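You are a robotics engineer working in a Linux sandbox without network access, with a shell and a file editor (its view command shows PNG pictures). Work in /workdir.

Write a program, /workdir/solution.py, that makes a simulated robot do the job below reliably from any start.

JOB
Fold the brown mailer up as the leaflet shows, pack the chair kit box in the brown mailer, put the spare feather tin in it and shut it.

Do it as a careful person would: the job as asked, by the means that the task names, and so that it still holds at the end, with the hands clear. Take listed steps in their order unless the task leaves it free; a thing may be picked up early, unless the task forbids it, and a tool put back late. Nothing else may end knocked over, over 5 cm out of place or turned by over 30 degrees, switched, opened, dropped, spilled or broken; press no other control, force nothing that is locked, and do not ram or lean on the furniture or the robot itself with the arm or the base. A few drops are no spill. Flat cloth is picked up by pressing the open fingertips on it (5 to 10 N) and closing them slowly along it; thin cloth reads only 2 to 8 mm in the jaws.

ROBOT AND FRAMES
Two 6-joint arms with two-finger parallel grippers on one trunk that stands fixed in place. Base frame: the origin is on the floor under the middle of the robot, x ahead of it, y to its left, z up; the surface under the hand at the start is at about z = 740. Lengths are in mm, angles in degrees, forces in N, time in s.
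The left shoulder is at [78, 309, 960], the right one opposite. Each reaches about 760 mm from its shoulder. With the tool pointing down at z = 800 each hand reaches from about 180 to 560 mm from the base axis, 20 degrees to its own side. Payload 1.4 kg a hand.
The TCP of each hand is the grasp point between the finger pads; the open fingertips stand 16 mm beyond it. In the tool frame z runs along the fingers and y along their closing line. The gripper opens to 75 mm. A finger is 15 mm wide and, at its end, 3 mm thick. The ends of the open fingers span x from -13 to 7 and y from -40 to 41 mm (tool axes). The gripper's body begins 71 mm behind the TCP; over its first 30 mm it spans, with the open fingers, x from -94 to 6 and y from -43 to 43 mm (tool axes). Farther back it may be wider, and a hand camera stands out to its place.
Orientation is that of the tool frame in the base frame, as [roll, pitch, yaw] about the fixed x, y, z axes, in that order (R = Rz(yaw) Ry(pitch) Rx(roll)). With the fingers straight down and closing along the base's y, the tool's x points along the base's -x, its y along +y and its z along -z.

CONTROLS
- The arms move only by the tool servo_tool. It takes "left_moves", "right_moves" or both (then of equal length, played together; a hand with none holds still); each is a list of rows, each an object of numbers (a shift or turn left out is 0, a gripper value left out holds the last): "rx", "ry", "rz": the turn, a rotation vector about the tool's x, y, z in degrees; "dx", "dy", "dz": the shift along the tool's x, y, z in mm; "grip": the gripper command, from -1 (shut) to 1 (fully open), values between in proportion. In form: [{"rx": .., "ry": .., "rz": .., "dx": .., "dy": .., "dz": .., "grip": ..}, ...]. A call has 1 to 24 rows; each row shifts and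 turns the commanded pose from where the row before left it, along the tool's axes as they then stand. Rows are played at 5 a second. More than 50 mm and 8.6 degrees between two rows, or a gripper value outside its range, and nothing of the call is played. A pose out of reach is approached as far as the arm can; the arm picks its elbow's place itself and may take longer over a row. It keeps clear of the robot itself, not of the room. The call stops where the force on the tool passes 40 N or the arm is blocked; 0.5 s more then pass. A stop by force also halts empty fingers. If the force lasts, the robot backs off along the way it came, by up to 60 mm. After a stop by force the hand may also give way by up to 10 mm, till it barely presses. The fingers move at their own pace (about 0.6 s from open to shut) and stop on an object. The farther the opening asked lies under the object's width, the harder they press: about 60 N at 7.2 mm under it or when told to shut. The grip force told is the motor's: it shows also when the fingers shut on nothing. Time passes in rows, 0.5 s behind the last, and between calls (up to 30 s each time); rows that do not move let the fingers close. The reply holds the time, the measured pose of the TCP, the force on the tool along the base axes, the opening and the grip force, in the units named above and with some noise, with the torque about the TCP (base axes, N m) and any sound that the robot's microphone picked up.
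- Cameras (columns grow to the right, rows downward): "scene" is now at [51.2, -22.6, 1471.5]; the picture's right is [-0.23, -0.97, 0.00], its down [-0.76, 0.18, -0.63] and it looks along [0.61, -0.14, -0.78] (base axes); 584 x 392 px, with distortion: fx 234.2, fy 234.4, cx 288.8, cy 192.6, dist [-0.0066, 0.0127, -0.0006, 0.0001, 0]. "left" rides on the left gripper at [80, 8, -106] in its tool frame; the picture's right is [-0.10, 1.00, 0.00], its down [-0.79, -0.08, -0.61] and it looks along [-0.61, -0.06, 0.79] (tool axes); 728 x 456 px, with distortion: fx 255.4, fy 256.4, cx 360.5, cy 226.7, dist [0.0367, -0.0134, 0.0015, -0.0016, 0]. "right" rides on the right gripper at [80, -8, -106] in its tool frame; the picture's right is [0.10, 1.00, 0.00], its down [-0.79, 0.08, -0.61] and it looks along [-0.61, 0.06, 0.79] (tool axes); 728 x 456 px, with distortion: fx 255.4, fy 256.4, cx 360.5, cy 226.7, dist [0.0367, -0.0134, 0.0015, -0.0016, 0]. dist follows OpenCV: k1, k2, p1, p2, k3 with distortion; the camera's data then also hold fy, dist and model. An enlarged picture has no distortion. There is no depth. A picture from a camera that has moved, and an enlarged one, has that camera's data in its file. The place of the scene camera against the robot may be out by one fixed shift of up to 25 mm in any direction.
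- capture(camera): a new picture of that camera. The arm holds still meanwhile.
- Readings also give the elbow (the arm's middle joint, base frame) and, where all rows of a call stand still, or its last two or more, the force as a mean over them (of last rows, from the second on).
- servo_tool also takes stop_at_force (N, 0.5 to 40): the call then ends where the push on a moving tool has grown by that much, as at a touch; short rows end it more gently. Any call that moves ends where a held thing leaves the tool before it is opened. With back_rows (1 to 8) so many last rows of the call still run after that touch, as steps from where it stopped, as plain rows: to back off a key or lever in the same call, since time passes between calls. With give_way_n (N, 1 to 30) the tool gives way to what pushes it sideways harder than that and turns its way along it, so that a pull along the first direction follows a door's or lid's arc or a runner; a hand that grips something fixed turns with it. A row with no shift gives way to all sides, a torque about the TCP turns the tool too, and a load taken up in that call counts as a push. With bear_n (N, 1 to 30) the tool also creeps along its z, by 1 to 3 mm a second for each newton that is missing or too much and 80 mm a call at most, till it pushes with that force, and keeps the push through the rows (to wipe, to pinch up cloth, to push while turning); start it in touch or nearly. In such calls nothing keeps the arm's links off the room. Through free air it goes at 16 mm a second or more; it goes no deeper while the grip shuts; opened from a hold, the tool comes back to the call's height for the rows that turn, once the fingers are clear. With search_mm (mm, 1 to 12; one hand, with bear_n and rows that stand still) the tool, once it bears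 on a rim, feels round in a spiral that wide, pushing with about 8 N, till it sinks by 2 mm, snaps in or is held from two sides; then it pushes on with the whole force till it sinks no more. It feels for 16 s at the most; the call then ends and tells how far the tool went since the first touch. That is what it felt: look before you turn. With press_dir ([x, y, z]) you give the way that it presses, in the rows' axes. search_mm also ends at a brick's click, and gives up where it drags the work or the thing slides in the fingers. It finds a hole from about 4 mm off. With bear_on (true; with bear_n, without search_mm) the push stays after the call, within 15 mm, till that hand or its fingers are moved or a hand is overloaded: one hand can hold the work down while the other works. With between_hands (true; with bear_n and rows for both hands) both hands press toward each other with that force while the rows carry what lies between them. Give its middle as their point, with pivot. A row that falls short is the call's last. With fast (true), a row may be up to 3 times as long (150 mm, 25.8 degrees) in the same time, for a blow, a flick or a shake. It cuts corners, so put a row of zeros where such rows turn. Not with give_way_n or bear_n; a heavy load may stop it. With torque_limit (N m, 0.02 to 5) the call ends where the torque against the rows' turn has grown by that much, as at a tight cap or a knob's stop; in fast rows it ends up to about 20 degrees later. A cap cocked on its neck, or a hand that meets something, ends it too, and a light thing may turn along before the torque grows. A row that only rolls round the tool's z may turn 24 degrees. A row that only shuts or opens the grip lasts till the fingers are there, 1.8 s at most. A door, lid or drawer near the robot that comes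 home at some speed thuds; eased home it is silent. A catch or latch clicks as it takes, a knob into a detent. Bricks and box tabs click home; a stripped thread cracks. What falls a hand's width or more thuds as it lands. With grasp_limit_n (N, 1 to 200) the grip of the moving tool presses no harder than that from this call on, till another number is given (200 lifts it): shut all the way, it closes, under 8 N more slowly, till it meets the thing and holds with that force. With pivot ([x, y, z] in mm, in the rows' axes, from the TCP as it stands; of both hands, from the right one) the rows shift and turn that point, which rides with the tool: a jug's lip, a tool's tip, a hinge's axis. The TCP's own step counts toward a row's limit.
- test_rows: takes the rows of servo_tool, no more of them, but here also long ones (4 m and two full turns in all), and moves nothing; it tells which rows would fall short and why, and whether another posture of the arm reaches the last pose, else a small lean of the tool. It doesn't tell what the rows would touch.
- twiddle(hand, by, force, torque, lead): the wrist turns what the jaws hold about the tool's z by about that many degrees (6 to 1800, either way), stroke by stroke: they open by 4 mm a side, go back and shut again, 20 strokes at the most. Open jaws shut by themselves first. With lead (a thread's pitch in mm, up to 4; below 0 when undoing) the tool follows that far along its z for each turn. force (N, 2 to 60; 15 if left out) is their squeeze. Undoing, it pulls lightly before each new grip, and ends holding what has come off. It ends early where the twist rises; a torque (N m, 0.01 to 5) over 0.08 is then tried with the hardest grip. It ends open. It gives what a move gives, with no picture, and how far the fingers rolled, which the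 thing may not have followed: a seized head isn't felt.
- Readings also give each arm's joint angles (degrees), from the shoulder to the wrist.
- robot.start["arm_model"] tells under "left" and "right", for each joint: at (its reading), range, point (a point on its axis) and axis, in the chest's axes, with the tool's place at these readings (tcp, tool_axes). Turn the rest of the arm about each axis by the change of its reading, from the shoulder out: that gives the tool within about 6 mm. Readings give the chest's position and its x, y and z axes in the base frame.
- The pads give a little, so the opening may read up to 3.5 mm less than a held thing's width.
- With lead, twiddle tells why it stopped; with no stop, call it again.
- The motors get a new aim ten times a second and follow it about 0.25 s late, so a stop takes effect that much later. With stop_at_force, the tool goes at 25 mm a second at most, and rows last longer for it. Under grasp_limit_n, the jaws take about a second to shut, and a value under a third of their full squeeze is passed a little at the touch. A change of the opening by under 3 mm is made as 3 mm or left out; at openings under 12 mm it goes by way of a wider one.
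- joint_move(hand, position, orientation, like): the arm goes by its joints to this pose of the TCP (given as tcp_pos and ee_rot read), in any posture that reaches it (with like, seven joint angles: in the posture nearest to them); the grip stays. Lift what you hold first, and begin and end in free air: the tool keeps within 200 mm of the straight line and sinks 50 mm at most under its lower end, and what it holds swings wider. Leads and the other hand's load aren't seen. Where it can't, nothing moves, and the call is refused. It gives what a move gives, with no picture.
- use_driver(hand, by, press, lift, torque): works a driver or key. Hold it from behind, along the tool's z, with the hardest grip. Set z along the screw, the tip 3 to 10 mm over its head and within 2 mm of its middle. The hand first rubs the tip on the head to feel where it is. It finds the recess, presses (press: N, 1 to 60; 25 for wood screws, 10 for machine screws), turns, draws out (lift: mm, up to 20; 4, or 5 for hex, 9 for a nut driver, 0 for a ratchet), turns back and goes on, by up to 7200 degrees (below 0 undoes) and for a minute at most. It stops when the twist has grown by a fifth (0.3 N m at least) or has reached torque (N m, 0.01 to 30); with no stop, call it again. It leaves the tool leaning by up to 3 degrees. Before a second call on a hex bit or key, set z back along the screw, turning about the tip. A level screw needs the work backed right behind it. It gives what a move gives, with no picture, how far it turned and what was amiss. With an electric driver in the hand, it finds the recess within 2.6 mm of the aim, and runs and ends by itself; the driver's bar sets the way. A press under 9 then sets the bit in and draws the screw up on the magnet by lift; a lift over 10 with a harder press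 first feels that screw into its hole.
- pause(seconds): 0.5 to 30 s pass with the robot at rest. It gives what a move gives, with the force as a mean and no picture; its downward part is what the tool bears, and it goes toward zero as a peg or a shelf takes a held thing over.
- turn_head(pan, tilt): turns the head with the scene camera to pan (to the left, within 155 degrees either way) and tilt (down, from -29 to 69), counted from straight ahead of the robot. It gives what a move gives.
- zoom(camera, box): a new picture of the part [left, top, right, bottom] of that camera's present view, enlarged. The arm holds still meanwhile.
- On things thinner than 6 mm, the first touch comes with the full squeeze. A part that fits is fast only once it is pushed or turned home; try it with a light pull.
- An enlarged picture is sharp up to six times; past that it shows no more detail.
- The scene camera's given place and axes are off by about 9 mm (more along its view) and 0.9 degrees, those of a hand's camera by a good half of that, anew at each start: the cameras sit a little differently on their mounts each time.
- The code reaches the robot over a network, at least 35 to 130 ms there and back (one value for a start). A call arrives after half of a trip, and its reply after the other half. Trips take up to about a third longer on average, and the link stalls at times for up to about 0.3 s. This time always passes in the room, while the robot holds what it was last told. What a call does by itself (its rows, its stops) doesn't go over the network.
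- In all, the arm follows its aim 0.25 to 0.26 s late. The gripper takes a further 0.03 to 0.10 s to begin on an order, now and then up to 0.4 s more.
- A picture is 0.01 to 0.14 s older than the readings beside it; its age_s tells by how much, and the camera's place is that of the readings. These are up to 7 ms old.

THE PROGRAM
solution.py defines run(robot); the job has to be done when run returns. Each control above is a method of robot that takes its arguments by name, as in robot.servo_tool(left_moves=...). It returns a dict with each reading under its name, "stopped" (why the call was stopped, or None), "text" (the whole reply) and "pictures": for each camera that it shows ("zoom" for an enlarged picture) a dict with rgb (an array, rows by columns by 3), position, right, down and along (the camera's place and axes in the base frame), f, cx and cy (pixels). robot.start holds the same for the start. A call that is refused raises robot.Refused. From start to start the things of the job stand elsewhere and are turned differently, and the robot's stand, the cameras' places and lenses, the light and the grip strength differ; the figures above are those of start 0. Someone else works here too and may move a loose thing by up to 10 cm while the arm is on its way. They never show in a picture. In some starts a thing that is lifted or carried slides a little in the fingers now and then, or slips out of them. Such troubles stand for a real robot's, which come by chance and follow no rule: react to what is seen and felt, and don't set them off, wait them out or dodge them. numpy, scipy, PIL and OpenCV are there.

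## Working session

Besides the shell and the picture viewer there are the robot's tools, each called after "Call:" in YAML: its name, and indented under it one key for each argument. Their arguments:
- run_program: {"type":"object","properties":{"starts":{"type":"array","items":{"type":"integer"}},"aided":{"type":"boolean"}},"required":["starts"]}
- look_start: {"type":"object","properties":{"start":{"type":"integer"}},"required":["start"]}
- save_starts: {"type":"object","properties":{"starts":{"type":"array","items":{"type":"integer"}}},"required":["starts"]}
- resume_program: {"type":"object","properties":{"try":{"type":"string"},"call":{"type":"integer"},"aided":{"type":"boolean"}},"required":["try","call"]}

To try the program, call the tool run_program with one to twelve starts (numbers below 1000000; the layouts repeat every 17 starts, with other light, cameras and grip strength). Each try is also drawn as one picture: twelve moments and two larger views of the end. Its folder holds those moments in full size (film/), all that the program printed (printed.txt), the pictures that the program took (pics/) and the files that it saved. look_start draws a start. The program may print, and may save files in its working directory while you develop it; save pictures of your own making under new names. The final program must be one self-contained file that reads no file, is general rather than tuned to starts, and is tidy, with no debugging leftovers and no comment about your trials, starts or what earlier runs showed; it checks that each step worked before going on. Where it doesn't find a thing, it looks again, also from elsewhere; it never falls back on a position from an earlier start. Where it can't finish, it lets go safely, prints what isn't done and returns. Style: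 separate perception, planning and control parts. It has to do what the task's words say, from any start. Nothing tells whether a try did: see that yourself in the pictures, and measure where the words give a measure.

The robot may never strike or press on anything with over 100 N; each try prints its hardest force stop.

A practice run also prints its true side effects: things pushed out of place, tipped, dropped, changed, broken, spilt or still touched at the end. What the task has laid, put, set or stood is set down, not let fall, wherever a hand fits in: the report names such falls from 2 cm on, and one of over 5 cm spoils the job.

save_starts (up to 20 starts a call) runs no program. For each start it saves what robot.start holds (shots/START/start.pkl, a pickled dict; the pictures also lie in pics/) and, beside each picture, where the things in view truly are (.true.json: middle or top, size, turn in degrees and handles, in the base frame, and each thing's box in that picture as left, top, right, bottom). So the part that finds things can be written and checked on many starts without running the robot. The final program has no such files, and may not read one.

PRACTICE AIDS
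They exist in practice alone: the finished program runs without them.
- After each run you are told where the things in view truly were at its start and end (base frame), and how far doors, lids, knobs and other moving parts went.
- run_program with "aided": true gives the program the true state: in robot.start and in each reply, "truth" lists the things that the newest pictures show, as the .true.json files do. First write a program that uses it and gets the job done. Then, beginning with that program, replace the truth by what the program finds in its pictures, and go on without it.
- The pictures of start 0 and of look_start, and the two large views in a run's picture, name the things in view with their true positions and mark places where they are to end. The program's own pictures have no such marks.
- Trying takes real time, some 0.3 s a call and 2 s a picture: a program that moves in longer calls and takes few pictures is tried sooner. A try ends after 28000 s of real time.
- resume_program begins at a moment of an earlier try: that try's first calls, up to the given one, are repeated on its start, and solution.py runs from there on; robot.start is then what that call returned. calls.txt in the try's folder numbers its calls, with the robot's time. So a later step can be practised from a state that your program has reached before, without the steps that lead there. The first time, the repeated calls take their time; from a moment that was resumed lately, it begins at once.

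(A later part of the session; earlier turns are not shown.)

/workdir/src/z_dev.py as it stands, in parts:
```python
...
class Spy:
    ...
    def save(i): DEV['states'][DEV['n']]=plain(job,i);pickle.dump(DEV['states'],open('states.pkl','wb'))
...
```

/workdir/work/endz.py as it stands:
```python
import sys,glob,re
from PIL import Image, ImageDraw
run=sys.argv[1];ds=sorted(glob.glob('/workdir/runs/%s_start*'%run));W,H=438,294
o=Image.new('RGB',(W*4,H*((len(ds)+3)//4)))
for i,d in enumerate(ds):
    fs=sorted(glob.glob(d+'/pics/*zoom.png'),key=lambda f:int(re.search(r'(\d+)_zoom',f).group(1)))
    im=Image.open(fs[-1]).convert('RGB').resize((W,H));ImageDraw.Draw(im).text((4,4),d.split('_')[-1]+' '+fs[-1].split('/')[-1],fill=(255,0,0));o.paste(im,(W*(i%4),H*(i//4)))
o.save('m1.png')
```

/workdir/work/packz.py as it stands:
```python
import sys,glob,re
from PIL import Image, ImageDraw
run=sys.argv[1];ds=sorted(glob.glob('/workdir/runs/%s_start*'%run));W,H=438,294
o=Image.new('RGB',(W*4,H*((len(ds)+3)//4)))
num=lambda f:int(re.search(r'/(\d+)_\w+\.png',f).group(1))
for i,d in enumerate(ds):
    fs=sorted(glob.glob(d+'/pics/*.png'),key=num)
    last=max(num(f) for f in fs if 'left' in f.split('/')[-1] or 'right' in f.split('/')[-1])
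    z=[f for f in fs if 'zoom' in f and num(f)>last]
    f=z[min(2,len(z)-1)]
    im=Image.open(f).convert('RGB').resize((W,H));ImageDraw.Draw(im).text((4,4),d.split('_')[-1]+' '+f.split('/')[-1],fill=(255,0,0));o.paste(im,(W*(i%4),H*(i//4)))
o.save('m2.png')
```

View /workdir/work/m2.png

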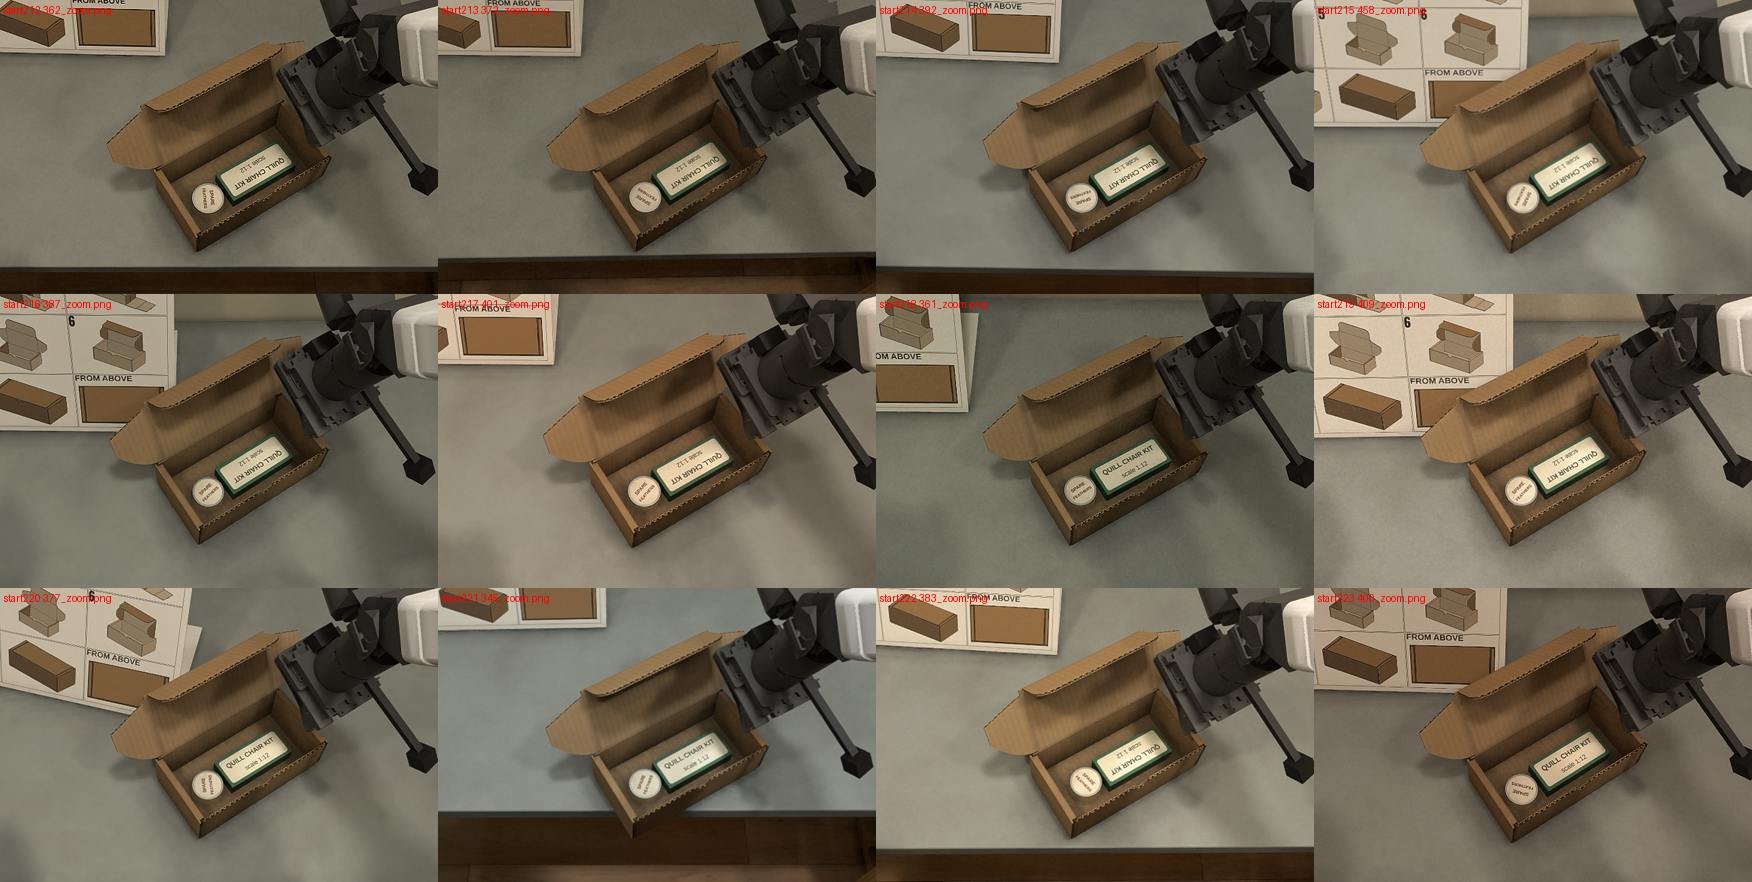

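Call:
run_program:
  starts: [224,225,226,227,228,229,230,231,232,233,234,235]
  aided: false

```text
start 224: the program ran to its end; ended at 820 s after 341 calls; force stops 0; side effects: none; picture: runs/142_start224/film.png
truly, at the start (base frame, mm): brown mailer middle [274.0, -166.0, 741.0], turned -85.0 degrees; chair kit box middle [263.0, 306.0, 751.0], turned 100.0 degrees; brown mailer inside top [278.0, -165.0, 743.0], turned -85.0 degrees; spare feather tin middle [278.0, 143.0, 749.0], turned -159.0 degrees; brown mailer back wall middle [358.0, -158.0, 741.0], turned to -0.0 degrees (shut 90.0, open 0.0); brown mailer left inner wall middle [255.0, 40.0, 741.0], turned to -0.0 degrees (shut 90.0, open 0.0); brown mailer left back ear middle [345.0, -36.0, 741.0], turned to 0.0 degrees (shut 90.0, open 0.0); brown mailer left outer wall middle [262.0, -30.0, 741.0], turned to -0.0 degrees (shut 90.0, open 0.0); brown mailer left wall top middle [259.0, 6.0, 741.0], turned to -0.0 degrees (shut 90.0, open 0.0); brown mailer front wall middle [190.0, -173.0, 741.0], turned to 0.0 degrees (shut 90.0, open 0.0); brown mailer lid middle [440.0, -151.0, 741.0], turned to -0.0 degrees (shut 90.0, open 0.0); brown mailer left front ear middle [181.0, -51.0, 741.0], turned to -0.0 degrees (shut 90.0, open 0.0); brown mailer left lid wing middle [429.0, -36.0, 741.0], turned to 0.0 degrees (shut 90.0, open 0.0); brown mailer right back ear middle [367.0, -280.0, 741.0], turned to 0.0 degrees (shut 90.0, open 0.0); brown mailer right outer wall middle [286.0, -301.0, 741.0], turned to -0.0 degrees (shut 90.0, open 0.0); brown mailer right lid wing middle [450.0, -266.0, 741.0], turned to 0.0 degrees (shut 90.0, open 0.0)
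truly, at the end (base frame, mm): brown mailer middle [355.0, -66.0, 741.0], turned -73.0 degrees; spare feather tin middle [336.0, -13.0, 752.0], turned -109.0 degrees; brown mailer right front ear middle [357.0, -170.0, 773.0], turned to 89.4 degrees (shut 90.0, open 0.0); brown mailer right wall top middle [385.0, -161.0, 806.0], turned to 91.4 degrees (shut 90.0, open 0.0); brown mailer right outer wall middle [386.0, -165.0, 774.0], turned to 89.6 degrees (shut 90.0, open 0.0)
truly, parts that move: brown mailer back wall turns from 90 (shut) to 0 (open) degrees: -0 at the start, -0.1 to 158.2 on the way, 91.2 at the end; brown mailer left inner wall turns from 90 (shut) to 0 (open) degrees: -0 at the start, -0 to 109.5 on the way, 87.9 at the end; brown mailer left back ear turns from 90 (shut) to 0 (open) degrees: 0 at the start, -62.4 to 144.5 on the way, 89.5 at the end; brown mailer left outer wall turns from 90 (shut) to 0 (open) degrees: -0 at the start, -0.1 to 90.4 on the way, 89.6 at the end; brown mailer left wall top turns from 90 (shut) to 0 (open) degrees: -0 at the start, -0 to 98.2 on the way, 91.5 at the end; brown mailer front wall turns from 90 (shut) to 0 (open) degrees: 0 at the start, 0 to 130.5 on the way, 89.2 at the end; brown mailer lid turns from 90 (shut) to 0 (open) degrees: -0 at the start, -46 to 91.5 on the way, 91.5 at the end; brown mailer left front ear turns from 90 (shut) to 0 (open) degrees: -0 at the start, -0 to 147.8 on the way, 89.4 at the end
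The mailer is folded, packed and shut.

start 225: the program ran to its end; ended at 844 s after 365 calls; force stops 0; side effects: none; picture: runs/142_start225/film.png
truly, at the start (base frame, mm): brown mailer middle [349.0, -184.0, 741.0], turned -112.0 degrees; chair kit box middle [295.0, 55.0, 751.0], turned 150.0 degrees; brown mailer inside top [353.0, -185.0, 743.0], turned -112.0 degrees; spare feather tin middle [256.0, 201.0, 749.0], turned 142.0 degrees; brown mailer front wall middle [272.0, -153.0, 741.0], turned to 0.0 degrees (shut 90.0, open 0.0); brown mailer right front ear middle [227.0, -267.0, 741.0], turned to -0.0 degrees (shut 90.0, open 0.0); brown mailer right outer wall middle [299.0, -310.0, 741.0], turned to -0.0 degrees (shut 90.0, open 0.0); brown mailer back wall middle [428.0, -215.0, 741.0], turned to -0.0 degrees (shut 90.0, open 0.0); brown mailer right wall top middle [286.0, -343.0, 741.0], turned to -0.0 degrees (shut 90.0, open 0.0); brown mailer left front ear middle [318.0, -39.0, 741.0], turned to -0.0 degrees (shut 90.0, open 0.0); brown mailer right back ear middle [381.0, -328.0, 741.0], turned to 0.0 degrees (shut 90.0, open 0.0); brown mailer left outer wall middle [400.0, -57.0, 741.0], turned to -0.0 degrees (shut 90.0, open 0.0); brown mailer right inner wall middle [273.0, -376.0, 741.0], turned to -0.0 degrees (shut 90.0, open 0.0); brown mailer left back ear middle [471.0, -100.0, 741.0], turned to 0.0 degrees (shut 90.0, open 0.0); brown mailer left wall top middle [413.0, -24.0, 741.0], turned to -0.0 degrees (shut 90.0, open 0.0); brown mailer lid middle [504.0, -245.0, 741.0], turned to -0.0 degrees (shut 90.0, open 0.0)
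truly, at the end (base frame, mm): brown mailer middle [351.0, -63.0, 741.0], turned -71.0 degrees; spare feather tin middle [331.0, -10.0, 752.0], turned 157.0 degrees; brown mailer right wall top middle [383.0, -158.0, 807.0], turned to 89.3 degrees (shut 90.0, open 0.0); brown mailer right outer wall middle [384.0, -161.0, 774.0], turned to 89.6 degrees (shut 90.0, open 0.0)
truly, parts that move: brown mailer front wall turns from 90 (shut) to 0 (open) degrees: 0 at the start, 0 to 136.6 on the way, 89.2 at the end; brown mailer right front ear turns from 90 (shut) to 0 (open) degrees: -0 at the start, -2.7 to 150.5 on the way, 89.4 at the end; brown mailer right outer wall turns from 90 (shut) to 0 (open) degrees: -0 at the start, -0 to 90.4 on the way, 89.6 at the end; brown mailer back wall turns from 90 (shut) to 0 (open) degrees: -0 at the start, -0.1 to 158.8 on the way, 91.2 at the end; brown mailer right wall top turns from 90 (shut) to 0 (open) degrees: -0 at the start, -0.1 to 98.3 on the way, 89.3 at the end; brown mailer left front ear turns from 90 (shut) to 0 (open) degrees: -0 at the start, -2.7 to 152.4 on the way, 89.4 at the end; brown mailer right back ear turns from 90 (shut) to 0 (open) degrees: 0 at the start, -64.2 to 151.8 on the way, 89.4 at the end; brown mailer left outer wall turns from 90 (shut) to 0 (open) degrees: -0 at the start, -0.1 to 90.4 on the way, 89.6 at the end
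Trouble in the step "pack the tin": the tin is not where it was
The mailer is folded, packed and shut.

start 226: the program ran to its end; ended at 881 s after 378 calls; force stops 0; side effects: none; picture: runs/142_start226/film.png
truly, at the start (base frame, mm): brown mailer middle [333.0, -86.0, 741.0], turned -104.0 degrees; chair kit box middle [415.0, 236.0, 751.0], turned 153.0 degrees; brown mailer inside top [337.0, -87.0, 743.0], turned -104.0 degrees; spare feather tin middle [224.0, 109.0, 749.0], turned 67.0 degrees; brown mailer right outer wall middle [300.0, -218.0, 741.0], turned to -0.0 degrees (shut 90.0, open 0.0); brown mailer right front ear middle [223.0, -185.0, 741.0], turned to -0.0 degrees (shut 90.0, open 0.0); brown mailer front wall middle [252.0, -66.0, 741.0], turned to 0.0 degrees (shut 90.0, open 0.0); brown mailer right wall top middle [291.0, -253.0, 741.0], turned to -0.0 degrees (shut 90.0, open 0.0); brown mailer right back ear middle [383.0, -225.0, 741.0], turned to 0.0 degrees (shut 90.0, open 0.0); brown mailer back wall middle [415.0, -107.0, 741.0], turned to -0.0 degrees (shut 90.0, open 0.0); brown mailer right inner wall middle [282.0, -287.0, 741.0], turned to -0.0 degrees (shut 90.0, open 0.0); brown mailer right lid wing middle [466.0, -239.0, 741.0], turned to 0.0 degrees (shut 90.0, open 0.0); brown mailer lid middle [494.0, -127.0, 741.0], turned to -0.0 degrees (shut 90.0, open 0.0); brown mailer left front ear middle [283.0, 53.0, 741.0], turned to -0.0 degrees (shut 90.0, open 0.0); brown mailer left outer wall middle [366.0, 46.0, 741.0], turned to -0.0 degrees (shut 90.0, open 0.0); brown mailer left back ear middle [443.0, 12.0, 741.0], turned to 0.0 degrees (shut 90.0, open 0.0)
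truly, at the end (base frame, mm): brown mailer middle [366.0, -68.0, 741.0], turned -72.0 degrees; spare feather tin middle [349.0, -13.0, 752.0], turned 84.0 degrees; brown mailer right wall top middle [398.0, -163.0, 807.0], turned to 89.1 degrees (shut 90.0, open 0.0); mailer leaflet middle [597.0, 348.0, 873.0], turned -90.0 degrees; brown mailer right outer wall middle [399.0, -166.0, 774.0], turned to 89.6 degrees (shut 90.0, open 0.0)
truly, parts that move: brown mailer right outer wall turns from 90 (shut) to 0 (open) degrees: -0 at the start, -0 to 90.4 on the way, 89.6 at the end; brown mailer right front ear turns from 90 (shut) to 0 (open) degrees: -0 at the start, -1.9 to 149.8 on the way, 89.4 at the end; brown mailer front wall turns from 90 (shut) to 0 (open) degrees: 0 at the start, 0 to 135.9 on the way, 89.2 at the end; brown mailer right wall top turns from 90 (shut) to 0 (open) degrees: -0 at the start, -0.1 to 98 on the way, 89.1 at the end; brown mailer right back ear turns from 90 (shut) to 0 (open) degrees: 0 at the start, -63.3 to 150.6 on the way, 89.4 at the end; brown mailer back wall turns from 90 (shut) to 0 (open) degrees: -0 at the start, -0.3 to 158.5 on the way, 91.2 at the end; brown mailer right inner wall turns from 90 (shut) to 0 (open) degrees: -0 at the start, -0.1 to 109.3 on the way, 90.2 at the end; brown mailer right lid wing turns from 90 (shut) to 0 (open) degrees: 0 at the start, 0 to 171 on the way, 99 at the end
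Trouble in the step "pack the tin": the tin is not where it was
The mailer is folded, packed and shut.

start 227: the program ran to its end; ended at 998 s after 418 calls; force stops 2, the hardest at 40 N; side effects: none; picture: runs/142_start227/film.png
truly, at the start (base frame, mm): brown mailer middle [439.0, -318.0, 741.0], turned -112.0 degrees; chair kit box middle [381.0, 185.0, 751.0], turned 158.0 degrees; brown mailer inside top [442.0, -320.0, 743.0], turned -112.0 degrees; spare feather tin middle [475.0, -39.0, 749.0], turned -115.0 degrees; brown mailer front wall middle [361.0, -287.0, 741.0], turned to 0.0 degrees (shut 90.0, open 0.0); brown mailer right front ear middle [316.0, -401.0, 741.0], turned to -0.0 degrees (shut 90.0, open 0.0); brown mailer right outer wall middle [388.0, -444.0, 741.0], turned to -0.0 degrees (shut 90.0, open 0.0); brown mailer right wall top middle [374.0, -478.0, 741.0], turned to -0.0 degrees (shut 90.0, open 0.0); brown mailer right inner wall middle [361.0, -510.0, 741.0], turned to -0.0 degrees (shut 90.0, open 0.0); brown mailer right back ear middle [469.0, -463.0, 741.0], turned to 0.0 degrees (shut 90.0, open 0.0); brown mailer back wall middle [517.0, -350.0, 741.0], turned to -0.0 degrees (shut 90.0, open 0.0); brown mailer left front ear middle [408.0, -174.0, 741.0], turned to -0.0 degrees (shut 90.0, open 0.0); brown mailer left outer wall middle [489.0, -192.0, 741.0], turned to -0.0 degrees (shut 90.0, open 0.0); brown mailer left wall top middle [503.0, -159.0, 741.0], turned to -0.0 degrees (shut 90.0, open 0.0); brown mailer left back ear middle [561.0, -235.0, 741.0], turned to 0.0 degrees (shut 90.0, open 0.0); brown mailer right lid wing middle [549.0, -488.0, 741.0], turned to 0.0 degrees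 (shut 90.0, open 0.0)
truly, at the end (base frame, mm): brown mailer middle [360.0, -74.0, 741.0], turned -75.0 degrees; spare feather tin middle [344.0, -19.0, 752.0], turned -129.0 degrees; brown mailer right wall top middle [387.0, -171.0, 807.0], turned to 90.3 degrees (shut 90.0, open 0.0)
truly, parts that move: brown mailer front wall turns from 90 (shut) to 0 (open) degrees: 0 at the start, 0 to 131.9 on the way, 89.2 at the end; brown mailer right front ear turns from 90 (shut) to 0 (open) degrees: -0 at the start, -0.1 to 151.6 on the way, 89.4 at the end; brown mailer right outer wall turns from 90 (shut) to 0 (open) degrees: -0 at the start, -0 to 90.4 on the way, 89.6 at the end; brown mailer right wall top turns from 90 (shut) to 0 (open) degrees: -0 at the start, -0.1 to 97.8 on the way, 90.3 at the end; brown mailer right inner wall turns from 90 (shut) to 0 (open) degrees: -0 at the start, -0.1 to 110.2 on the way, 88.9 at the end; brown mailer right back ear turns from 90 (shut) to 0 (open) degrees: 0 at the start, -74 to 148.7 on the way, 89.4 at the end; brown mailer back wall turns from 90 (shut) to 0 (open) degrees: -0 at the start, -0.1 to 161.3 on the way, 91.2 at the end; brown mailer left front ear turns from 90 (shut) to 0 (open) degrees: -0 at the start, -0 to 154.8 on the way, 89.5 at the end
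Trouble in the step "fold the front wall up": the right hand was stopped: stopped in row 4 (right hand): the force on the tool passed its limit at 40 N (the readings are from after the stop); the commanded pose is now the measured one
Trouble in the step "fold the front wall up": the right hand was stopped: stopped in row 4 (right hand): the force on the tool passed its limit at 40 N (the readings are from after the stop); the commanded pose is now the measured one
The mailer is folded, packed and shut.

start 228: the program ran to its end; ended at 785 s after 329 calls; force stops 0; side effects: none; picture: runs/142_start228/film.png
truly, at the start (base frame, mm): brown mailer middle [408.0, -96.0, 741.0], turned -89.0 degrees; chair kit box middle [422.0, 315.0, 751.0], turned 169.0 degrees; brown mailer inside top [412.0, -96.0, 743.0], turned -89.0 degrees; spare feather tin middle [489.0, 209.0, 749.0], turned 166.0 degrees; brown mailer right inner wall middle [410.0, -303.0, 741.0], turned to -0.0 degrees (shut 90.0, open 0.0); brown mailer right wall top middle [410.0, -268.0, 741.0], turned to -0.0 degrees (shut 90.0, open 0.0); brown mailer right outer wall middle [410.0, -232.0, 741.0], turned to -0.0 degrees (shut 90.0, open 0.0); brown mailer right front ear middle [327.0, -220.0, 741.0], turned to -0.0 degrees (shut 90.0, open 0.0); brown mailer right back ear middle [492.0, -218.0, 741.0], turned to 0.0 degrees (shut 90.0, open 0.0); brown mailer right lid wing middle [575.0, -211.0, 741.0], turned to 0.0 degrees (shut 90.0, open 0.0); brown mailer front wall middle [325.0, -97.0, 741.0], turned to 0.0 degrees (shut 90.0, open 0.0)
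truly, at the end (base frame, mm): brown mailer middle [351.0, -66.0, 741.0], turned -73.0 degrees; brown mailer inside top [355.0, -65.0, 743.0], turned -73.0 degrees; spare feather tin middle [332.0, -11.0, 752.0], turned 150.0 degrees; brown mailer right wall top middle [380.0, -162.0, 807.0], turned to 90.1 degrees (shut 90.0, open 0.0); brown mailer right outer wall middle [381.0, -165.0, 774.0], turned to 89.6 degrees (shut 90.0, open 0.0); brown mailer right inner wall middle [379.0, -158.0, 775.0], turned to 89.3 degrees (shut 90.0, open 0.0)
truly, parts that move: brown mailer right inner wall turns from 90 (shut) to 0 (open) degrees: -0 at the start, -0.1 to 109.3 on the way, 89.3 at the end; brown mailer right wall top turns from 90 (shut) to 0 (open) degrees: -0 at the start, -0.1 to 98.1 on the way, 90.1 at the end; brown mailer right outer wall turns from 90 (shut) to 0 (open) degrees: -0 at the start, -0 to 90.4 on the way, 89.6 at the end; brown mailer right front ear turns from 90 (shut) to 0 (open) degrees: -0 at the start, -0.1 to 152.2 on the way, 89.4 at the end; brown mailer right back ear turns from 90 (shut) to 0 (open) degrees: 0 at the start, -65.6 to 148.9 on the way, 89.4 at the end; brown mailer right lid wing turns from 90 (shut) to 0 (open) degrees: 0 at the start, 0 to 172 on the way, 99.8 at the end; brown mailer front wall turns from 90 (shut) to 0 (open) degrees: 0 at the start, 0 to 130.8 on the way, 89.2 at the end; brown mailer left front ear turns from 90 (shut) to 0 (open) degrees: -0 at the start, -0 to 149.9 on the way, 89.4 at the end
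The mailer is folded, packed and shut.

start 229: the program ran to its end; ended at 896 s after 376 calls; force stops 1, the hardest at 40 N; side effects: none; picture: runs/142_start229/film.png
truly, at the start (base frame, mm): brown mailer middle [416.0, -217.0, 741.0], turned -58.0 degrees; chair kit box middle [488.0, 302.0, 751.0], turned 97.0 degrees; brown mailer inside top [419.0, -215.0, 743.0], turned -58.0 degrees; spare feather tin middle [362.0, 133.0, 749.0], turned -175.0 degrees; brown mailer left outer wall middle [343.0, -102.0, 741.0], turned to -0.0 degrees (shut 90.0, open 0.0); brown mailer left front ear middle [281.0, -157.0, 741.0], turned to -0.0 degrees (shut 90.0, open 0.0); brown mailer front wall middle [345.0, -261.0, 741.0], turned to 0.0 degrees (shut 90.0, open 0.0); brown mailer left wall top middle [324.0, -71.0, 741.0], turned to -0.0 degrees (shut 90.0, open 0.0); brown mailer left back ear middle [420.0, -69.0, 741.0], turned to 0.0 degrees (shut 90.0, open 0.0); brown mailer back wall middle [487.0, -172.0, 741.0], turned to -0.0 degrees (shut 90.0, open 0.0); brown mailer left inner wall middle [305.0, -42.0, 741.0], turned to -0.0 degrees (shut 90.0, open 0.0); brown mailer right front ear middle [412.0, -364.0, 741.0], turned to -0.0 degrees (shut 90.0, open 0.0); brown mailer left lid wing middle [495.0, -30.0, 741.0], turned to 0.0 degrees (shut 90.0, open 0.0); brown mailer right outer wall middle [489.0, -332.0, 741.0], turned to -0.0 degrees (shut 90.0, open 0.0); brown mailer lid middle [557.0, -128.0, 741.0], turned to -0.0 degrees (shut 90.0, open 0.0); brown mailer right back ear middle [551.0, -276.0, 741.0], turned to 0.0 degrees (shut 90.0, open 0.0)
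truly, at the end (base frame, mm): brown mailer middle [353.0, -47.0, 741.0], turned -73.0 degrees; spare feather tin middle [331.0, 8.0, 752.0], turned 171.0 degrees
truly, parts that move: brown mailer left outer wall turns from 90 (shut) to 0 (open) degrees: -0 at the start, -0.1 to 90.4 on the way, 89.6 at the end; brown mailer left front ear turns from 90 (shut) to 0 (open) degrees: -0 at the start, -0 to 152.4 on the way, 89.4 at the end; brown mailer front wall turns from 90 (shut) to 0 (open) degrees: 0 at the start, 0 to 131.5 on the way, 89.2 at the end; brown mailer left wall top turns from 90 (shut) to 0 (open) degrees: -0 at the start, -0.1 to 99.3 on the way, 93.4 at the end; brown mailer left back ear turns from 90 (shut) to 0 (open) degrees: 0 at the start, -70.7 to 151.2 on the way, 89.5 at the end; brown mailer back wall turns from 90 (shut) to 0 (open) degrees: -0 at the start, -0.1 to 160.5 on the way, 91.2 at the end; brown mailer left inner wall turns from 90 (shut) to 0 (open) degrees: -0 at the start, -0.1 to 107.3 on the way, 86 at the end; brown mailer right front ear turns from 90 (shut) to 0 (open) degrees: -0 at the start, -0.1 to 151.5 on the way, 89.4 at the end
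Trouble in the step "fold the front wall up": the right hand was stopped: stopped in row 3 (right hand): the force on the tool passed its limit at 40 N (the readings are from after the stop); the commanded pose is now the measured one
The mailer is folded, packed and shut.

start 230: the program ran to its end; ended at 888 s after 373 calls; force stops 0; side effects: none; picture: runs/142_start230/film.png
truly, at the start (base frame, mm): brown mailer middle [445.0, -173.0, 741.0], turned -97.0 degrees; chair kit box middle [432.0, 157.0, 751.0], turned 117.0 degrees; brown mailer inside top [449.0, -173.0, 743.0], turned -97.0 degrees; spare feather tin middle [301.0, 21.0, 749.0], turned 55.0 degrees; brown mailer left front ear middle [379.0, -41.0, 741.0], turned to -0.0 degrees (shut 90.0, open 0.0); brown mailer left wall top middle [467.0, -2.0, 741.0], turned to -0.0 degrees (shut 90.0, open 0.0); brown mailer left inner wall middle [472.0, 32.0, 741.0], turned to -0.0 degrees (shut 90.0, open 0.0); brown mailer left outer wall middle [463.0, -38.0, 741.0], turned to -0.0 degrees (shut 90.0, open 0.0); brown mailer front wall middle [362.0, -162.0, 741.0], turned to 0.0 degrees (shut 90.0, open 0.0); brown mailer right inner wall middle [419.0, -378.0, 741.0], turned to -0.0 degrees (shut 90.0, open 0.0); brown mailer right front ear middle [348.0, -284.0, 741.0], turned to -0.0 degrees (shut 90.0, open 0.0); brown mailer right wall top middle [423.0, -343.0, 741.0], turned to -0.0 degrees (shut 90.0, open 0.0); brown mailer left back ear middle [543.0, -62.0, 741.0], turned to 0.0 degrees (shut 90.0, open 0.0); brown mailer right outer wall middle [428.0, -308.0, 741.0], turned to -0.0 degrees (shut 90.0, open 0.0); brown mailer back wall middle [529.0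, -184.0, 741.0], turned to -0.0 degrees (shut 90.0, open 0.0); brown mailer right back ear middle [511.0, -305.0, 741.0], turned to 0.0 degrees (shut 90.0, open 0.0)
truly, at the end (base frame, mm): brown mailer middle [352.0, -68.0, 741.0], turned -73.0 degrees; spare feather tin middle [334.0, -14.0, 752.0], turned 41.0 degrees; brown mailer right wall top middle [382.0, -164.0, 807.0], turned to 90.0 degrees (shut 90.0, open 0.0)
truly, parts that move: brown mailer left front ear turns from 90 (shut) to 0 (open) degrees: -0 at the start, -0 to 151.9 on the way, 89.4 at the end; brown mailer left wall top turns from 90 (shut) to 0 (open) degrees: -0 at the start, -0.1 to 99.3 on the way, 92.9 at the end; brown mailer left inner wall turns from 90 (shut) to 0 (open) degrees: -0 at the start, -0.1 to 111 on the way, 86.5 at the end; brown mailer left outer wall turns from 90 (shut) to 0 (open) degrees: -0 at the start, -0.1 to 90.4 on the way, 89.6 at the end; brown mailer front wall turns from 90 (shut) to 0 (open) degrees: 0 at the start, 0 to 131 on the way, 89.2 at the end; brown mailer right inner wall turns from 90 (shut) to 0 (open) degrees: -0 at the start, -0 to 111 on the way, 89.3 at the end; brown mailer right front ear turns from 90 (shut) to 0 (open) degrees: -0 at the start, -0 to 152.2 on the way, 89.4 at the end; brown mailer right wall top turns from 90 (shut) to 0 (open) degrees: -0 at the start, -0 to 98.1 on the way, 90 at the end
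The mailer is folded, packed and shut.

start 231: the program ran to its end; ended at 997 s after 406 calls; force stops 0; side effects: none; picture: runs/142_start231/film.png
truly, at the start (base frame, mm): brown mailer middle [395.0, -289.0, 741.0], turned -76.0 degrees; chair kit box middle [488.0, 100.0, 751.0], turned 144.0 degrees; brown mailer inside top [399.0, -288.0, 743.0], turned -76.0 degrees; spare feather tin middle [385.0, 109.0, 749.0], turned 115.0 degrees; brown mailer front wall middle [314.0, -310.0, 741.0], turned to 0.0 degrees (shut 90.0, open 0.0); brown mailer left front ear middle [285.0, -191.0, 741.0], turned to -0.0 degrees (shut 90.0, open 0.0); brown mailer left outer wall middle [361.0, -158.0, 741.0], turned to -0.0 degrees (shut 90.0, open 0.0); brown mailer left wall top middle [352.0, -123.0, 741.0], turned to -0.0 degrees (shut 90.0, open 0.0); brown mailer right front ear middle [345.0, -429.0, 741.0], turned to -0.0 degrees (shut 90.0, open 0.0); brown mailer back wall middle [476.0, -269.0, 741.0], turned to -0.0 degrees (shut 90.0, open 0.0); brown mailer left inner wall middle [344.0, -89.0, 741.0], turned to -0.0 degrees (shut 90.0, open 0.0); brown mailer left back ear middle [444.0, -150.0, 741.0], turned to 0.0 degrees (shut 90.0, open 0.0); brown mailer right outer wall middle [429.0, -421.0, 741.0], turned to -0.0 degrees (shut 90.0, open 0.0); brown mailer right wall top middle [438.0, -456.0, 741.0], turned to -0.0 degrees (shut 90.0, open 0.0); brown mailer right back ear middle [505.0, -388.0, 741.0], turned to 0.0 degrees (shut 90.0, open 0.0); brown mailer right inner wall middle [446.0, -490.0, 741.0], turned to -0.0 degrees (shut 90.0, open 0.0)
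truly, at the end (base frame, mm): brown mailer middle [353.0, -47.0, 741.0], turned -72.0 degrees; spare feather tin middle [333.0, 1.0, 752.0], turned 103.0 degrees; brown mailer right wall top middle [383.0, -142.0, 807.0], turned to 89.4 degrees (shut 90.0, open 0.0)
truly, parts that move: brown mailer front wall turns from 90 (shut) to 0 (open) degrees: 0 at the start, 0 to 130.9 on the way, 89.2 at the end; brown mailer left front ear turns from 90 (shut) to 0 (open) degrees: -0 at the start, -0 to 150.8 on the way, 89.4 at the end; brown mailer left outer wall turns from 90 (shut) to 0 (open) degrees: -0 at the start, -0.1 to 90.4 on the way, 89.6 at the end; brown mailer left wall top turns from 90 (shut) to 0 (open) degrees: -0 at the start, -0 to 99.1 on the way, 93.6 at the end; brown mailer right front ear turns from 90 (shut) to 0 (open) degrees: -0 at the start, -0 to 151.5 on the way, 89.4 at the end; brown mailer back wall turns from 90 (shut) to 0 (open) degrees: -0 at the start, -0.1 to 160.4 on the way, 91.2 at the end; brown mailer left inner wall turns from 90 (shut) to 0 (open) degrees: -0 at the start, -0 to 109.1 on the way, 85.8 at the end; brown mailer left back ear turns from 90 (shut) to 0 (open) degrees: 0 at the start, -70.3 to 147 on the way, 89.5 at the end
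Trouble in the step "fold the back wall up": the tin is not where it was
The mailer is folded, packed and shut.

start 232: the program ran to its end; ended at 1051 s after 451 calls; force stops 0; side effects: none; picture: runs/142_start232/film.png
truly, at the start (base frame, mm): brown mailer middle [262.0, -310.0, 741.0], turned -87.0 degrees; chair kit box middle [355.0, 214.0, 751.0], turned 178.0 degrees; brown mailer inside top [266.0, -310.0, 743.0], turned -87.0 degrees; spare feather tin middle [349.0, -26.0, 749.0], turned 124.0 degrees; brown mailer left inner wall middle [252.0, -104.0, 741.0], turned to -0.0 degrees (shut 90.0, open 0.0); brown mailer left wall top middle [254.0, -139.0, 741.0], turned to -0.0 degrees (shut 90.0, open 0.0); brown mailer front wall middle [179.0, -314.0, 741.0], turned to 0.0 degrees (shut 90.0, open 0.0); brown mailer left outer wall middle [256.0, -175.0, 741.0], turned to -0.0 degrees (shut 90.0, open 0.0); brown mailer right front ear middle [186.0, -437.0, 741.0], turned to -0.0 degrees (shut 90.0, open 0.0); brown mailer back wall middle [346.0, -306.0, 741.0], turned to -0.0 degrees (shut 90.0, open 0.0); brown mailer right outer wall middle [269.0, -446.0, 741.0], turned to -0.0 degrees (shut 90.0, open 0.0); brown mailer left back ear middle [339.0, -184.0, 741.0], turned to 0.0 degrees (shut 90.0, open 0.0); brown mailer left front ear middle [174.0, -192.0, 741.0], turned to -0.0 degrees (shut 90.0, open 0.0); brown mailer right back ear middle [350.0, -429.0, 741.0], turned to 0.0 degrees (shut 90.0, open 0.0); brown mailer right wall top middle [270.0, -482.0, 741.0], turned to -0.0 degrees (shut 90.0, open 0.0); brown mailer left lid wing middle [423.0, -187.0, 741.0], turned to 0.0 degrees (shut 90.0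, open 0.0)
truly, at the end (base frame, mm): brown mailer middle [347.0, -68.0, 741.0], turned -74.0 degrees; spare feather tin middle [328.0, -18.0, 752.0], turned 137.0 degrees; brown mailer right wall top middle [375.0, -165.0, 807.0], turned to 89.0 degrees (shut 90.0, open 0.0); brown mailer right outer wall middle [376.0, -168.0, 774.0], turned to 89.6 degrees (shut 90.0, open 0.0)
truly, parts that move: brown mailer left inner wall turns from 90 (shut) to 0 (open) degrees: -0 at the start, -0 to 110.1 on the way, 86.2 at the end; brown mailer left wall top turns from 90 (shut) to 0 (open) degrees: -0 at the start, -0 to 99.2 on the way, 93.2 at the end; brown mailer front wall turns from 90 (shut) to 0 (open) degrees: 0 at the start, 0 to 131.6 on the way, 89.2 at the end; brown mailer left outer wall turns from 90 (shut) to 0 (open) degrees: -0 at the start, -0.1 to 90.4 on the way, 89.6 at the end; brown mailer right front ear turns from 90 (shut) to 0 (open) degrees: -0 at the start, -0 to 150.9 on the way, 89.4 at the end; brown mailer back wall turns from 90 (shut) to 0 (open) degrees: -0 at the start, -0.3 to 160.1 on the way, 91.2 at the end; brown mailer right outer wall turns from 90 (shut) to 0 (open) degrees: -0 at the start, -0 to 90.4 on the way, 89.6 at the end; brown mailer left back ear turns from 90 (shut) to 0 (open) degrees: 0 at the start, -69.9 to 145.7 on the way, 89.5 at the end
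Trouble in the step "pack the tin": the tin is not where it was
The mailer is folded, packed and shut.

start 233: the program ran to its end; ended at 903 s after 379 calls; force stops 0; side effects: none; picture: runs/142_start233/film.png
truly, at the start (base frame, mm): brown mailer middle [329.0, -244.0, 741.0], turned -91.0 degrees; chair kit box middle [233.0, 151.0, 751.0], turned 85.0 degrees; brown mailer inside top [333.0, -244.0, 743.0], turned -91.0 degrees; spare feather tin middle [364.0, 66.0, 749.0], turned -46.0 degrees; brown mailer front wall middle [245.0, -243.0, 741.0], turned to 0.0 degrees (shut 90.0, open 0.0); brown mailer right outer wall middle [327.0, -380.0, 741.0], turned to -0.0 degrees (shut 90.0, open 0.0); brown mailer right front ear middle [245.0, -366.0, 741.0], turned to -0.0 degrees (shut 90.0, open 0.0); brown mailer back wall middle [413.0, -246.0, 741.0], turned to -0.0 degrees (shut 90.0, open 0.0); brown mailer right wall top middle [326.0, -416.0, 741.0], turned to -0.0 degrees (shut 90.0, open 0.0); brown mailer right back ear middle [410.0, -368.0, 741.0], turned to 0.0 degrees (shut 90.0, open 0.0); brown mailer right inner wall middle [326.0, -451.0, 741.0], turned to -0.0 degrees (shut 90.0, open 0.0); brown mailer left front ear middle [249.0, -120.0, 741.0], turned to -0.0 degrees (shut 90.0, open 0.0); brown mailer left outer wall middle [331.0, -108.0, 741.0], turned to -0.0 degrees (shut 90.0, open 0.0); brown mailer lid middle [496.0, -247.0, 741.0], turned to -0.0 degrees (shut 90.0, open 0.0); brown mailer left back ear middle [414.0, -123.0, 741.0], turned to 0.0 degrees (shut 90.0, open 0.0); brown mailer right lid wing middle [493.0, -363.0, 741.0], turned to 0.0 degrees (shut 90.0, open 0.0)
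truly, at the end (base frame, mm): brown mailer middle [361.0, -73.0, 741.0], turned -72.0 degrees; spare feather tin middle [343.0, -22.0, 752.0], turned -61.0 degrees; brown mailer right wall top middle [392.0, -169.0, 806.0], turned to 91.6 degrees (shut 90.0, open 0.0); brown mailer right outer wall middle [393.0, -172.0, 774.0], turned to 89.6 degrees (shut 90.0, open 0.0); brown mailer right inner wall middle [390.0, -165.0, 775.0], turned to 87.8 degrees (shut 90.0, open 0.0)
truly, parts that move: brown mailer front wall turns from 90 (shut) to 0 (open) degrees: 0 at the start, 0 to 130.3 on the way, 89.2 at the end; brown mailer right outer wall turns from 90 (shut) to 0 (open) degrees: -0 at the start, -0 to 90.4 on the way, 89.6 at the end; brown mailer right front ear turns from 90 (shut) to 0 (open) degrees: -0 at the start, -0 to 150.8 on the way, 89.4 at the end; brown mailer back wall turns from 90 (shut) to 0 (open) degrees: -0 at the start, -0.1 to 160 on the way, 91.2 at the end; brown mailer right wall top turns from 90 (shut) to 0 (open) degrees: -0 at the start, -0.1 to 98.2 on the way, 91.6 at the end; brown mailer right back ear turns from 90 (shut) to 0 (open) degrees: 0 at the start, -69 to 147.3 on the way, 89.4 at the end; brown mailer right inner wall turns from 90 (shut) to 0 (open) degrees: -0 at the start, -0 to 100.6 on the way, 87.8 at the end; brown mailer left front ear turns from 90 (shut) to 0 (open) degrees: -0 at the start, -0 to 146.2 on the way, 89.4 at the end
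The mailer is folded, packed and shut.

start 234: the program ran to its end; ended at 876 s after 375 calls; force stops 0; side effects: none; picture: runs/142_start234/film.png
truly, at the start (base frame, mm): brown mailer middle [357.0, -107.0, 741.0], turned -42.0 degrees; chair kit box middle [374.0, 287.0, 751.0], turned 113.0 degrees; brown mailer inside top [360.0, -104.0, 743.0], turned -42.0 degrees; spare feather tin middle [321.0, 175.0, 749.0], turned -100.0 degrees; brown mailer front wall middle [301.0, -169.0, 741.0], turned to 0.0 degrees (shut 90.0, open 0.0); brown mailer left lid wing middle [383.0, 94.0, 741.0], turned to 0.0 degrees (shut 90.0, open 0.0); brown mailer left outer wall middle [256.0, -16.0, 741.0], turned to -0.0 degrees (shut 90.0, open 0.0); brown mailer left front ear middle [211.0, -86.0, 741.0], turned to -0.0 degrees (shut 90.0, open 0.0); brown mailer back wall middle [414.0, -44.0, 741.0], turned to -0.0 degrees (shut 90.0, open 0.0); brown mailer left back ear middle [322.0, 37.0, 741.0], turned to 0.0 degrees (shut 90.0, open 0.0); brown mailer left wall top middle [230.0, 8.0, 741.0], turned to -0.0 degrees (shut 90.0, open 0.0); brown mailer right front ear middle [393.0, -250.0, 741.0], turned to -0.0 degrees (shut 90.0, open 0.0); brown mailer right outer wall middle [458.0, -198.0, 741.0], turned to -0.0 degrees (shut 90.0, open 0.0); brown mailer left inner wall middle [204.0, 32.0, 741.0], turned to -0.0 degrees (shut 90.0, open 0.0); brown mailer right back ear middle [504.0, -127.0, 741.0], turned to 0.0 degrees (shut 90.0, open 0.0); brown mailer lid middle [469.0, 17.0, 741.0], turned to -0.0 degrees (shut 90.0, open 0.0)
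truly, at the end (base frame, mm): brown mailer middle [355.0, -71.0, 741.0], turned -73.0 degrees; spare feather tin middle [336.0, -15.0, 752.0], turned -57.0 degrees; brown mailer right wall top middle [385.0, -166.0, 806.0], turned to 90.8 degrees (shut 90.0, open 0.0)
truly, parts that move: brown mailer front wall turns from 90 (shut) to 0 (open) degrees: 0 at the start, 0 to 131.2 on the way, 89.2 at the end; brown mailer left lid wing turns from 90 (shut) to 0 (open) degrees: 0 at the start, 0 to 172 on the way, 99.5 at the end; brown mailer left outer wall turns from 90 (shut) to 0 (open) degrees: -0 at the start, -0.1 to 90.4 on the way, 89.6 at the end; brown mailer left front ear turns from 90 (shut) to 0 (open) degrees: -0 at the start, -0.1 to 148.5 on the way, 89.4 at the end; brown mailer back wall turns from 90 (shut) to 0 (open) degrees: -0 at the start, -0.1 to 160.5 on the way, 91.2 at the end; brown mailer left back ear turns from 90 (shut) to 0 (open) degrees: 0 at the start, -70.8 to 148.1 on the way, 89.5 at the end; brown mailer left wall top turns from 90 (shut) to 0 (open) degrees: -0 at the start, -0.1 to 98.2 on the way, 93.2 at the end; brown mailer right front ear turns from 90 (shut) to 0 (open) degrees: -0 at the start, -0 to 150.4 on the way, 89.4 at the end
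The mailer is folded, packed and shut.

start 235: the program ran to its end; ended at 834 s after 347 calls; force stops 0; side effects: none; picture: runs/142_start235/film.png
truly, at the start (base frame, mm): brown mailer middle [326.0, -97.0, 741.0], turned -95.0 degrees; chair kit box middle [296.0, 391.0, 751.0], turned -1.0 degrees; brown mailer inside top [330.0, -97.0, 743.0], turned -95.0 degrees; spare feather tin middle [230.0, 296.0, 749.0], turned -84.0 degrees; brown mailer left front ear middle [253.0, 32.0, 741.0], turned to -0.0 degrees (shut 90.0, open 0.0); brown mailer front wall middle [242.0, -90.0, 741.0], turned to 0.0 degrees (shut 90.0, open 0.0); brown mailer left outer wall middle [336.0, 39.0, 741.0], turned to -0.0 degrees (shut 90.0, open 0.0); brown mailer left wall top middle [339.0, 75.0, 741.0], turned to -0.0 degrees (shut 90.0, open 0.0); brown mailer left inner wall middle [342.0, 110.0, 741.0], turned to -0.0 degrees (shut 90.0, open 0.0); brown mailer left back ear middle [418.0, 19.0, 741.0], turned to 0.0 degrees (shut 90.0, open 0.0); brown mailer back wall middle [410.0, -103.0, 741.0], turned to -0.0 degrees (shut 90.0, open 0.0); brown mailer right front ear middle [234.0, -212.0, 741.0], turned to -0.0 degrees (shut 90.0, open 0.0); brown mailer right outer wall middle [315.0, -232.0, 741.0], turned to -0.0 degrees (shut 90.0, open 0.0); brown mailer left lid wing middle [500.0, 6.0, 741.0], turned to 0.0 degrees (shut 90.0, open 0.0); brown mailer lid middle [492.0, -110.0, 741.0], turned to -0.0 degrees (shut 90.0, open 0.0); brown mailer right back ear middle [398.0, -225.0, 741.0], turned to 0.0 degrees (shut 90.0, open 0.0)
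truly, at the end (base frame, mm): brown mailer middle [357.0, -67.0, 741.0], turned -72.0 degrees; spare feather tin middle [338.0, -15.0, 752.0], turned -68.0 degrees; mailer leaflet middle [561.0, 343.0, 873.0], turned -90.0 degrees; brown mailer right wall top middle [387.0, -162.0, 807.0], turned to 90.1 degrees (shut 90.0, open 0.0)
truly, parts that move: brown mailer left front ear turns from 90 (shut) to 0 (open) degrees: -0 at the start, -0 to 150.7 on the way, 89.4 at the end; brown mailer front wall turns from 90 (shut) to 0 (open) degrees: 0 at the start, 0 to 131.1 on the way, 89.2 at the end; brown mailer left outer wall turns from 90 (shut) to 0 (open) degrees: -0 at the start, -0.1 to 90.4 on the way, 89.6 at the end; brown mailer left wall top turns from 90 (shut) to 0 (open) degrees: -0 at the start, -0.1 to 99.3 on the way, 93.4 at the end; brown mailer left inner wall turns from 90 (shut) to 0 (open) degrees: -0 at the start, -0 to 107.5 on the way, 85.9 at the end; brown mailer left back ear turns from 90 (shut) to 0 (open) degrees: 0 at the start, -67.4 to 146.1 on the way, 89.5 at the end; brown mailer back wall turns from 90 (shut) to 0 (open) degrees: -0 at the start, -0.1 to 159.8 on the way, 91.2 at the end; brown mailer right front ear turns from 90 (shut) to 0 (open) degrees: -0 at the start, -0 to 150.6 on the way, 89.4 at the end
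The mailer is folded, packed and shut.
```

```bash
cd /workdir/runs; for s in 215 219 220 222; do echo $s; ls 141_start$s/pics | grep -v json | awk -F_ '$1>300' | tr '\n' ' '; echo; done; cat ../work/tiles.py
```

```text
215
304_zoom.png 310_zoom.png 314_zoom.png 315_zoom.png 317_zoom.png 321_zoom.png 323_zoom.png 327_zoom.png 328_zoom.png 330_zoom.png 334_zoom.png 344_zoom.png 347_zoom.png 348_zoom.png 350_zoom.png 354_zoom.png 356_zoom.png 359_zoom.png 362_zoom.png 363_zoom.png 365_zoom.png 369_zoom.png 375_zoom.png 392_zoom.png 394_zoom.png 404_zoom.png 407_zoom.png 411_zoom.png 412_zoom.png 415_left.png 417_left.png 419_left.png 429_zoom.png 430_zoom.png 432_left.png 434_left.png 436_zoom.png 439_zoom.png 440_zoom.png 442_left.png 444_left.png 446_left.png 455_zoom.png 456_zoom.png 458_zoom.png 463_zoom.png 465_zoom.png 470_zoom.png 476_zoom.png 477_zoom.png 480_zoom.png 485_zoom.png 490_zoom.png 495_zoom.png 496_zoom.png 498_zoom.png 506_zoom.png 
219
304_zoom.png 306_zoom.png 308_zoom.png 311_zoom.png 312_zoom.png 314_zoom.png 318_zoom.png 325_zoom.png 340_zoom.png 342_zoom.png 352_zoom.png 356_zoom.png 359_zoom.png 360_zoom.png 362_left.png 364_left.png 366_left.png 377_zoom.png 378_zoom.png 380_left.png 382_left.png 384_left.png 386_zoom.png 388_zoom.png 389_zoom.png 392_left.png 394_left.png 396_left.png 406_zoom.png 407_zoom.png 409_zoom.png 414_zoom.png 416_zoom.png 422_zoom.png 427_zoom.png 428_zoom.png 431_zoom.png 436_zoom.png 441_zoom.png 446_zoom.png 447_zoom.png 450_zoom.png 461_zoom.png 
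220
311_zoom.png 320_zoom.png 324_zoom.png 327_zoom.png 328_zoom.png 330_left.png 332_left.png 334_left.png 345_zoom.png 346_zoom.png 348_left.png 350_left.png 352_left.png 354_zoom.png 357_zoom.png 358_zoom.png 360_left.png 362_left.png 364_left.png 373_zoom.png 374_zoom.png 377_zoom.png 381_zoom.png 383_zoom.png 388_zoom.png 394_zoom.png 395_zoom.png 398_zoom.png 402_zoom.png 407_zoom.png 413_zoom.png 414_zoom.png 416_zoom.png 423_zoom.png 
222
306_zoom.png 316_zoom.png 319_zoom.png 322_zoom.png 323_zoom.png 325_left.png 327_left.png 329_left.png 332_zoom.png 334_zoom.png 335_zoom.png 337_left.png 339_left.png 341_left.png 352_zoom.png 353_zoom.png 355_left.png 357_left.png 359_left.png 361_zoom.png 363_zoom.png 364_zoom.png 366_left.png 368_left.png 370_left.png 380_zoom.png 381_zoom.png 383_zoom.png 387_zoom.png 389_zoom.png 395_zoom.png 400_zoom.png 401_zoom.png 404_zoom.png 409_zoom.png 414_zoom.png 419_zoom.png 420_zoom.png 422_zoom.png 430_zoom.png 
import sys
from PIL import Image, ImageDraw
d,fs=sys.argv[1],sys.argv[2:]
W,H=440,290;n=3
o=Image.new('RGB',(W*n,H*((len(fs)+n-1)//n)))
for i,f in enumerate(fs):
    im=Image.open(f'/workdir/runs/{d}/pics/{f}.png').convert('RGB').resize((W,H));ImageDraw.Draw(im).text((4,4),f,fill=(255,0,0));o.paste(im,(W*(i%n),H*(i//n)))
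o.save('/workdir/work/m2.png')
```

```bash
cd /workdir/work; python endz.py 142; python packz.py 142; cp m2.png m3.png; cat > moved.py <<'EOF'
import glob,re
from PIL import Image, ImageDraw
num=lambda f:int(re.search(r'/(\d+)_\w+\.png',f).group(1))
rows=[('141_start215',['432_left','434_left']),('141_start219',['380_left','382_left','384_left']),('141_start220',['348_left','350_left','352_left']),('141_start222',['325_left','327_left','329_left']),('141_start222',['355_left','357_left','359_left'])]
W,H=480,300
o=Image.new('RGB',(W*3,H*len(rows)))
for r,(d,fs) in enumerate(rows):
    for c,f in enumerate(fs):
        im=Image.open(f'/workdir/runs/{d}/pics/{f}.png').convert('RGB').resize((W,H));ImageDraw.Draw(im).text((4,4),d+' '+f,fill=(255,0,0));o.paste(im,(W*c,H*r))
o.save('m4.png')
EOF
python moved.py
```

```text
(no output)
```

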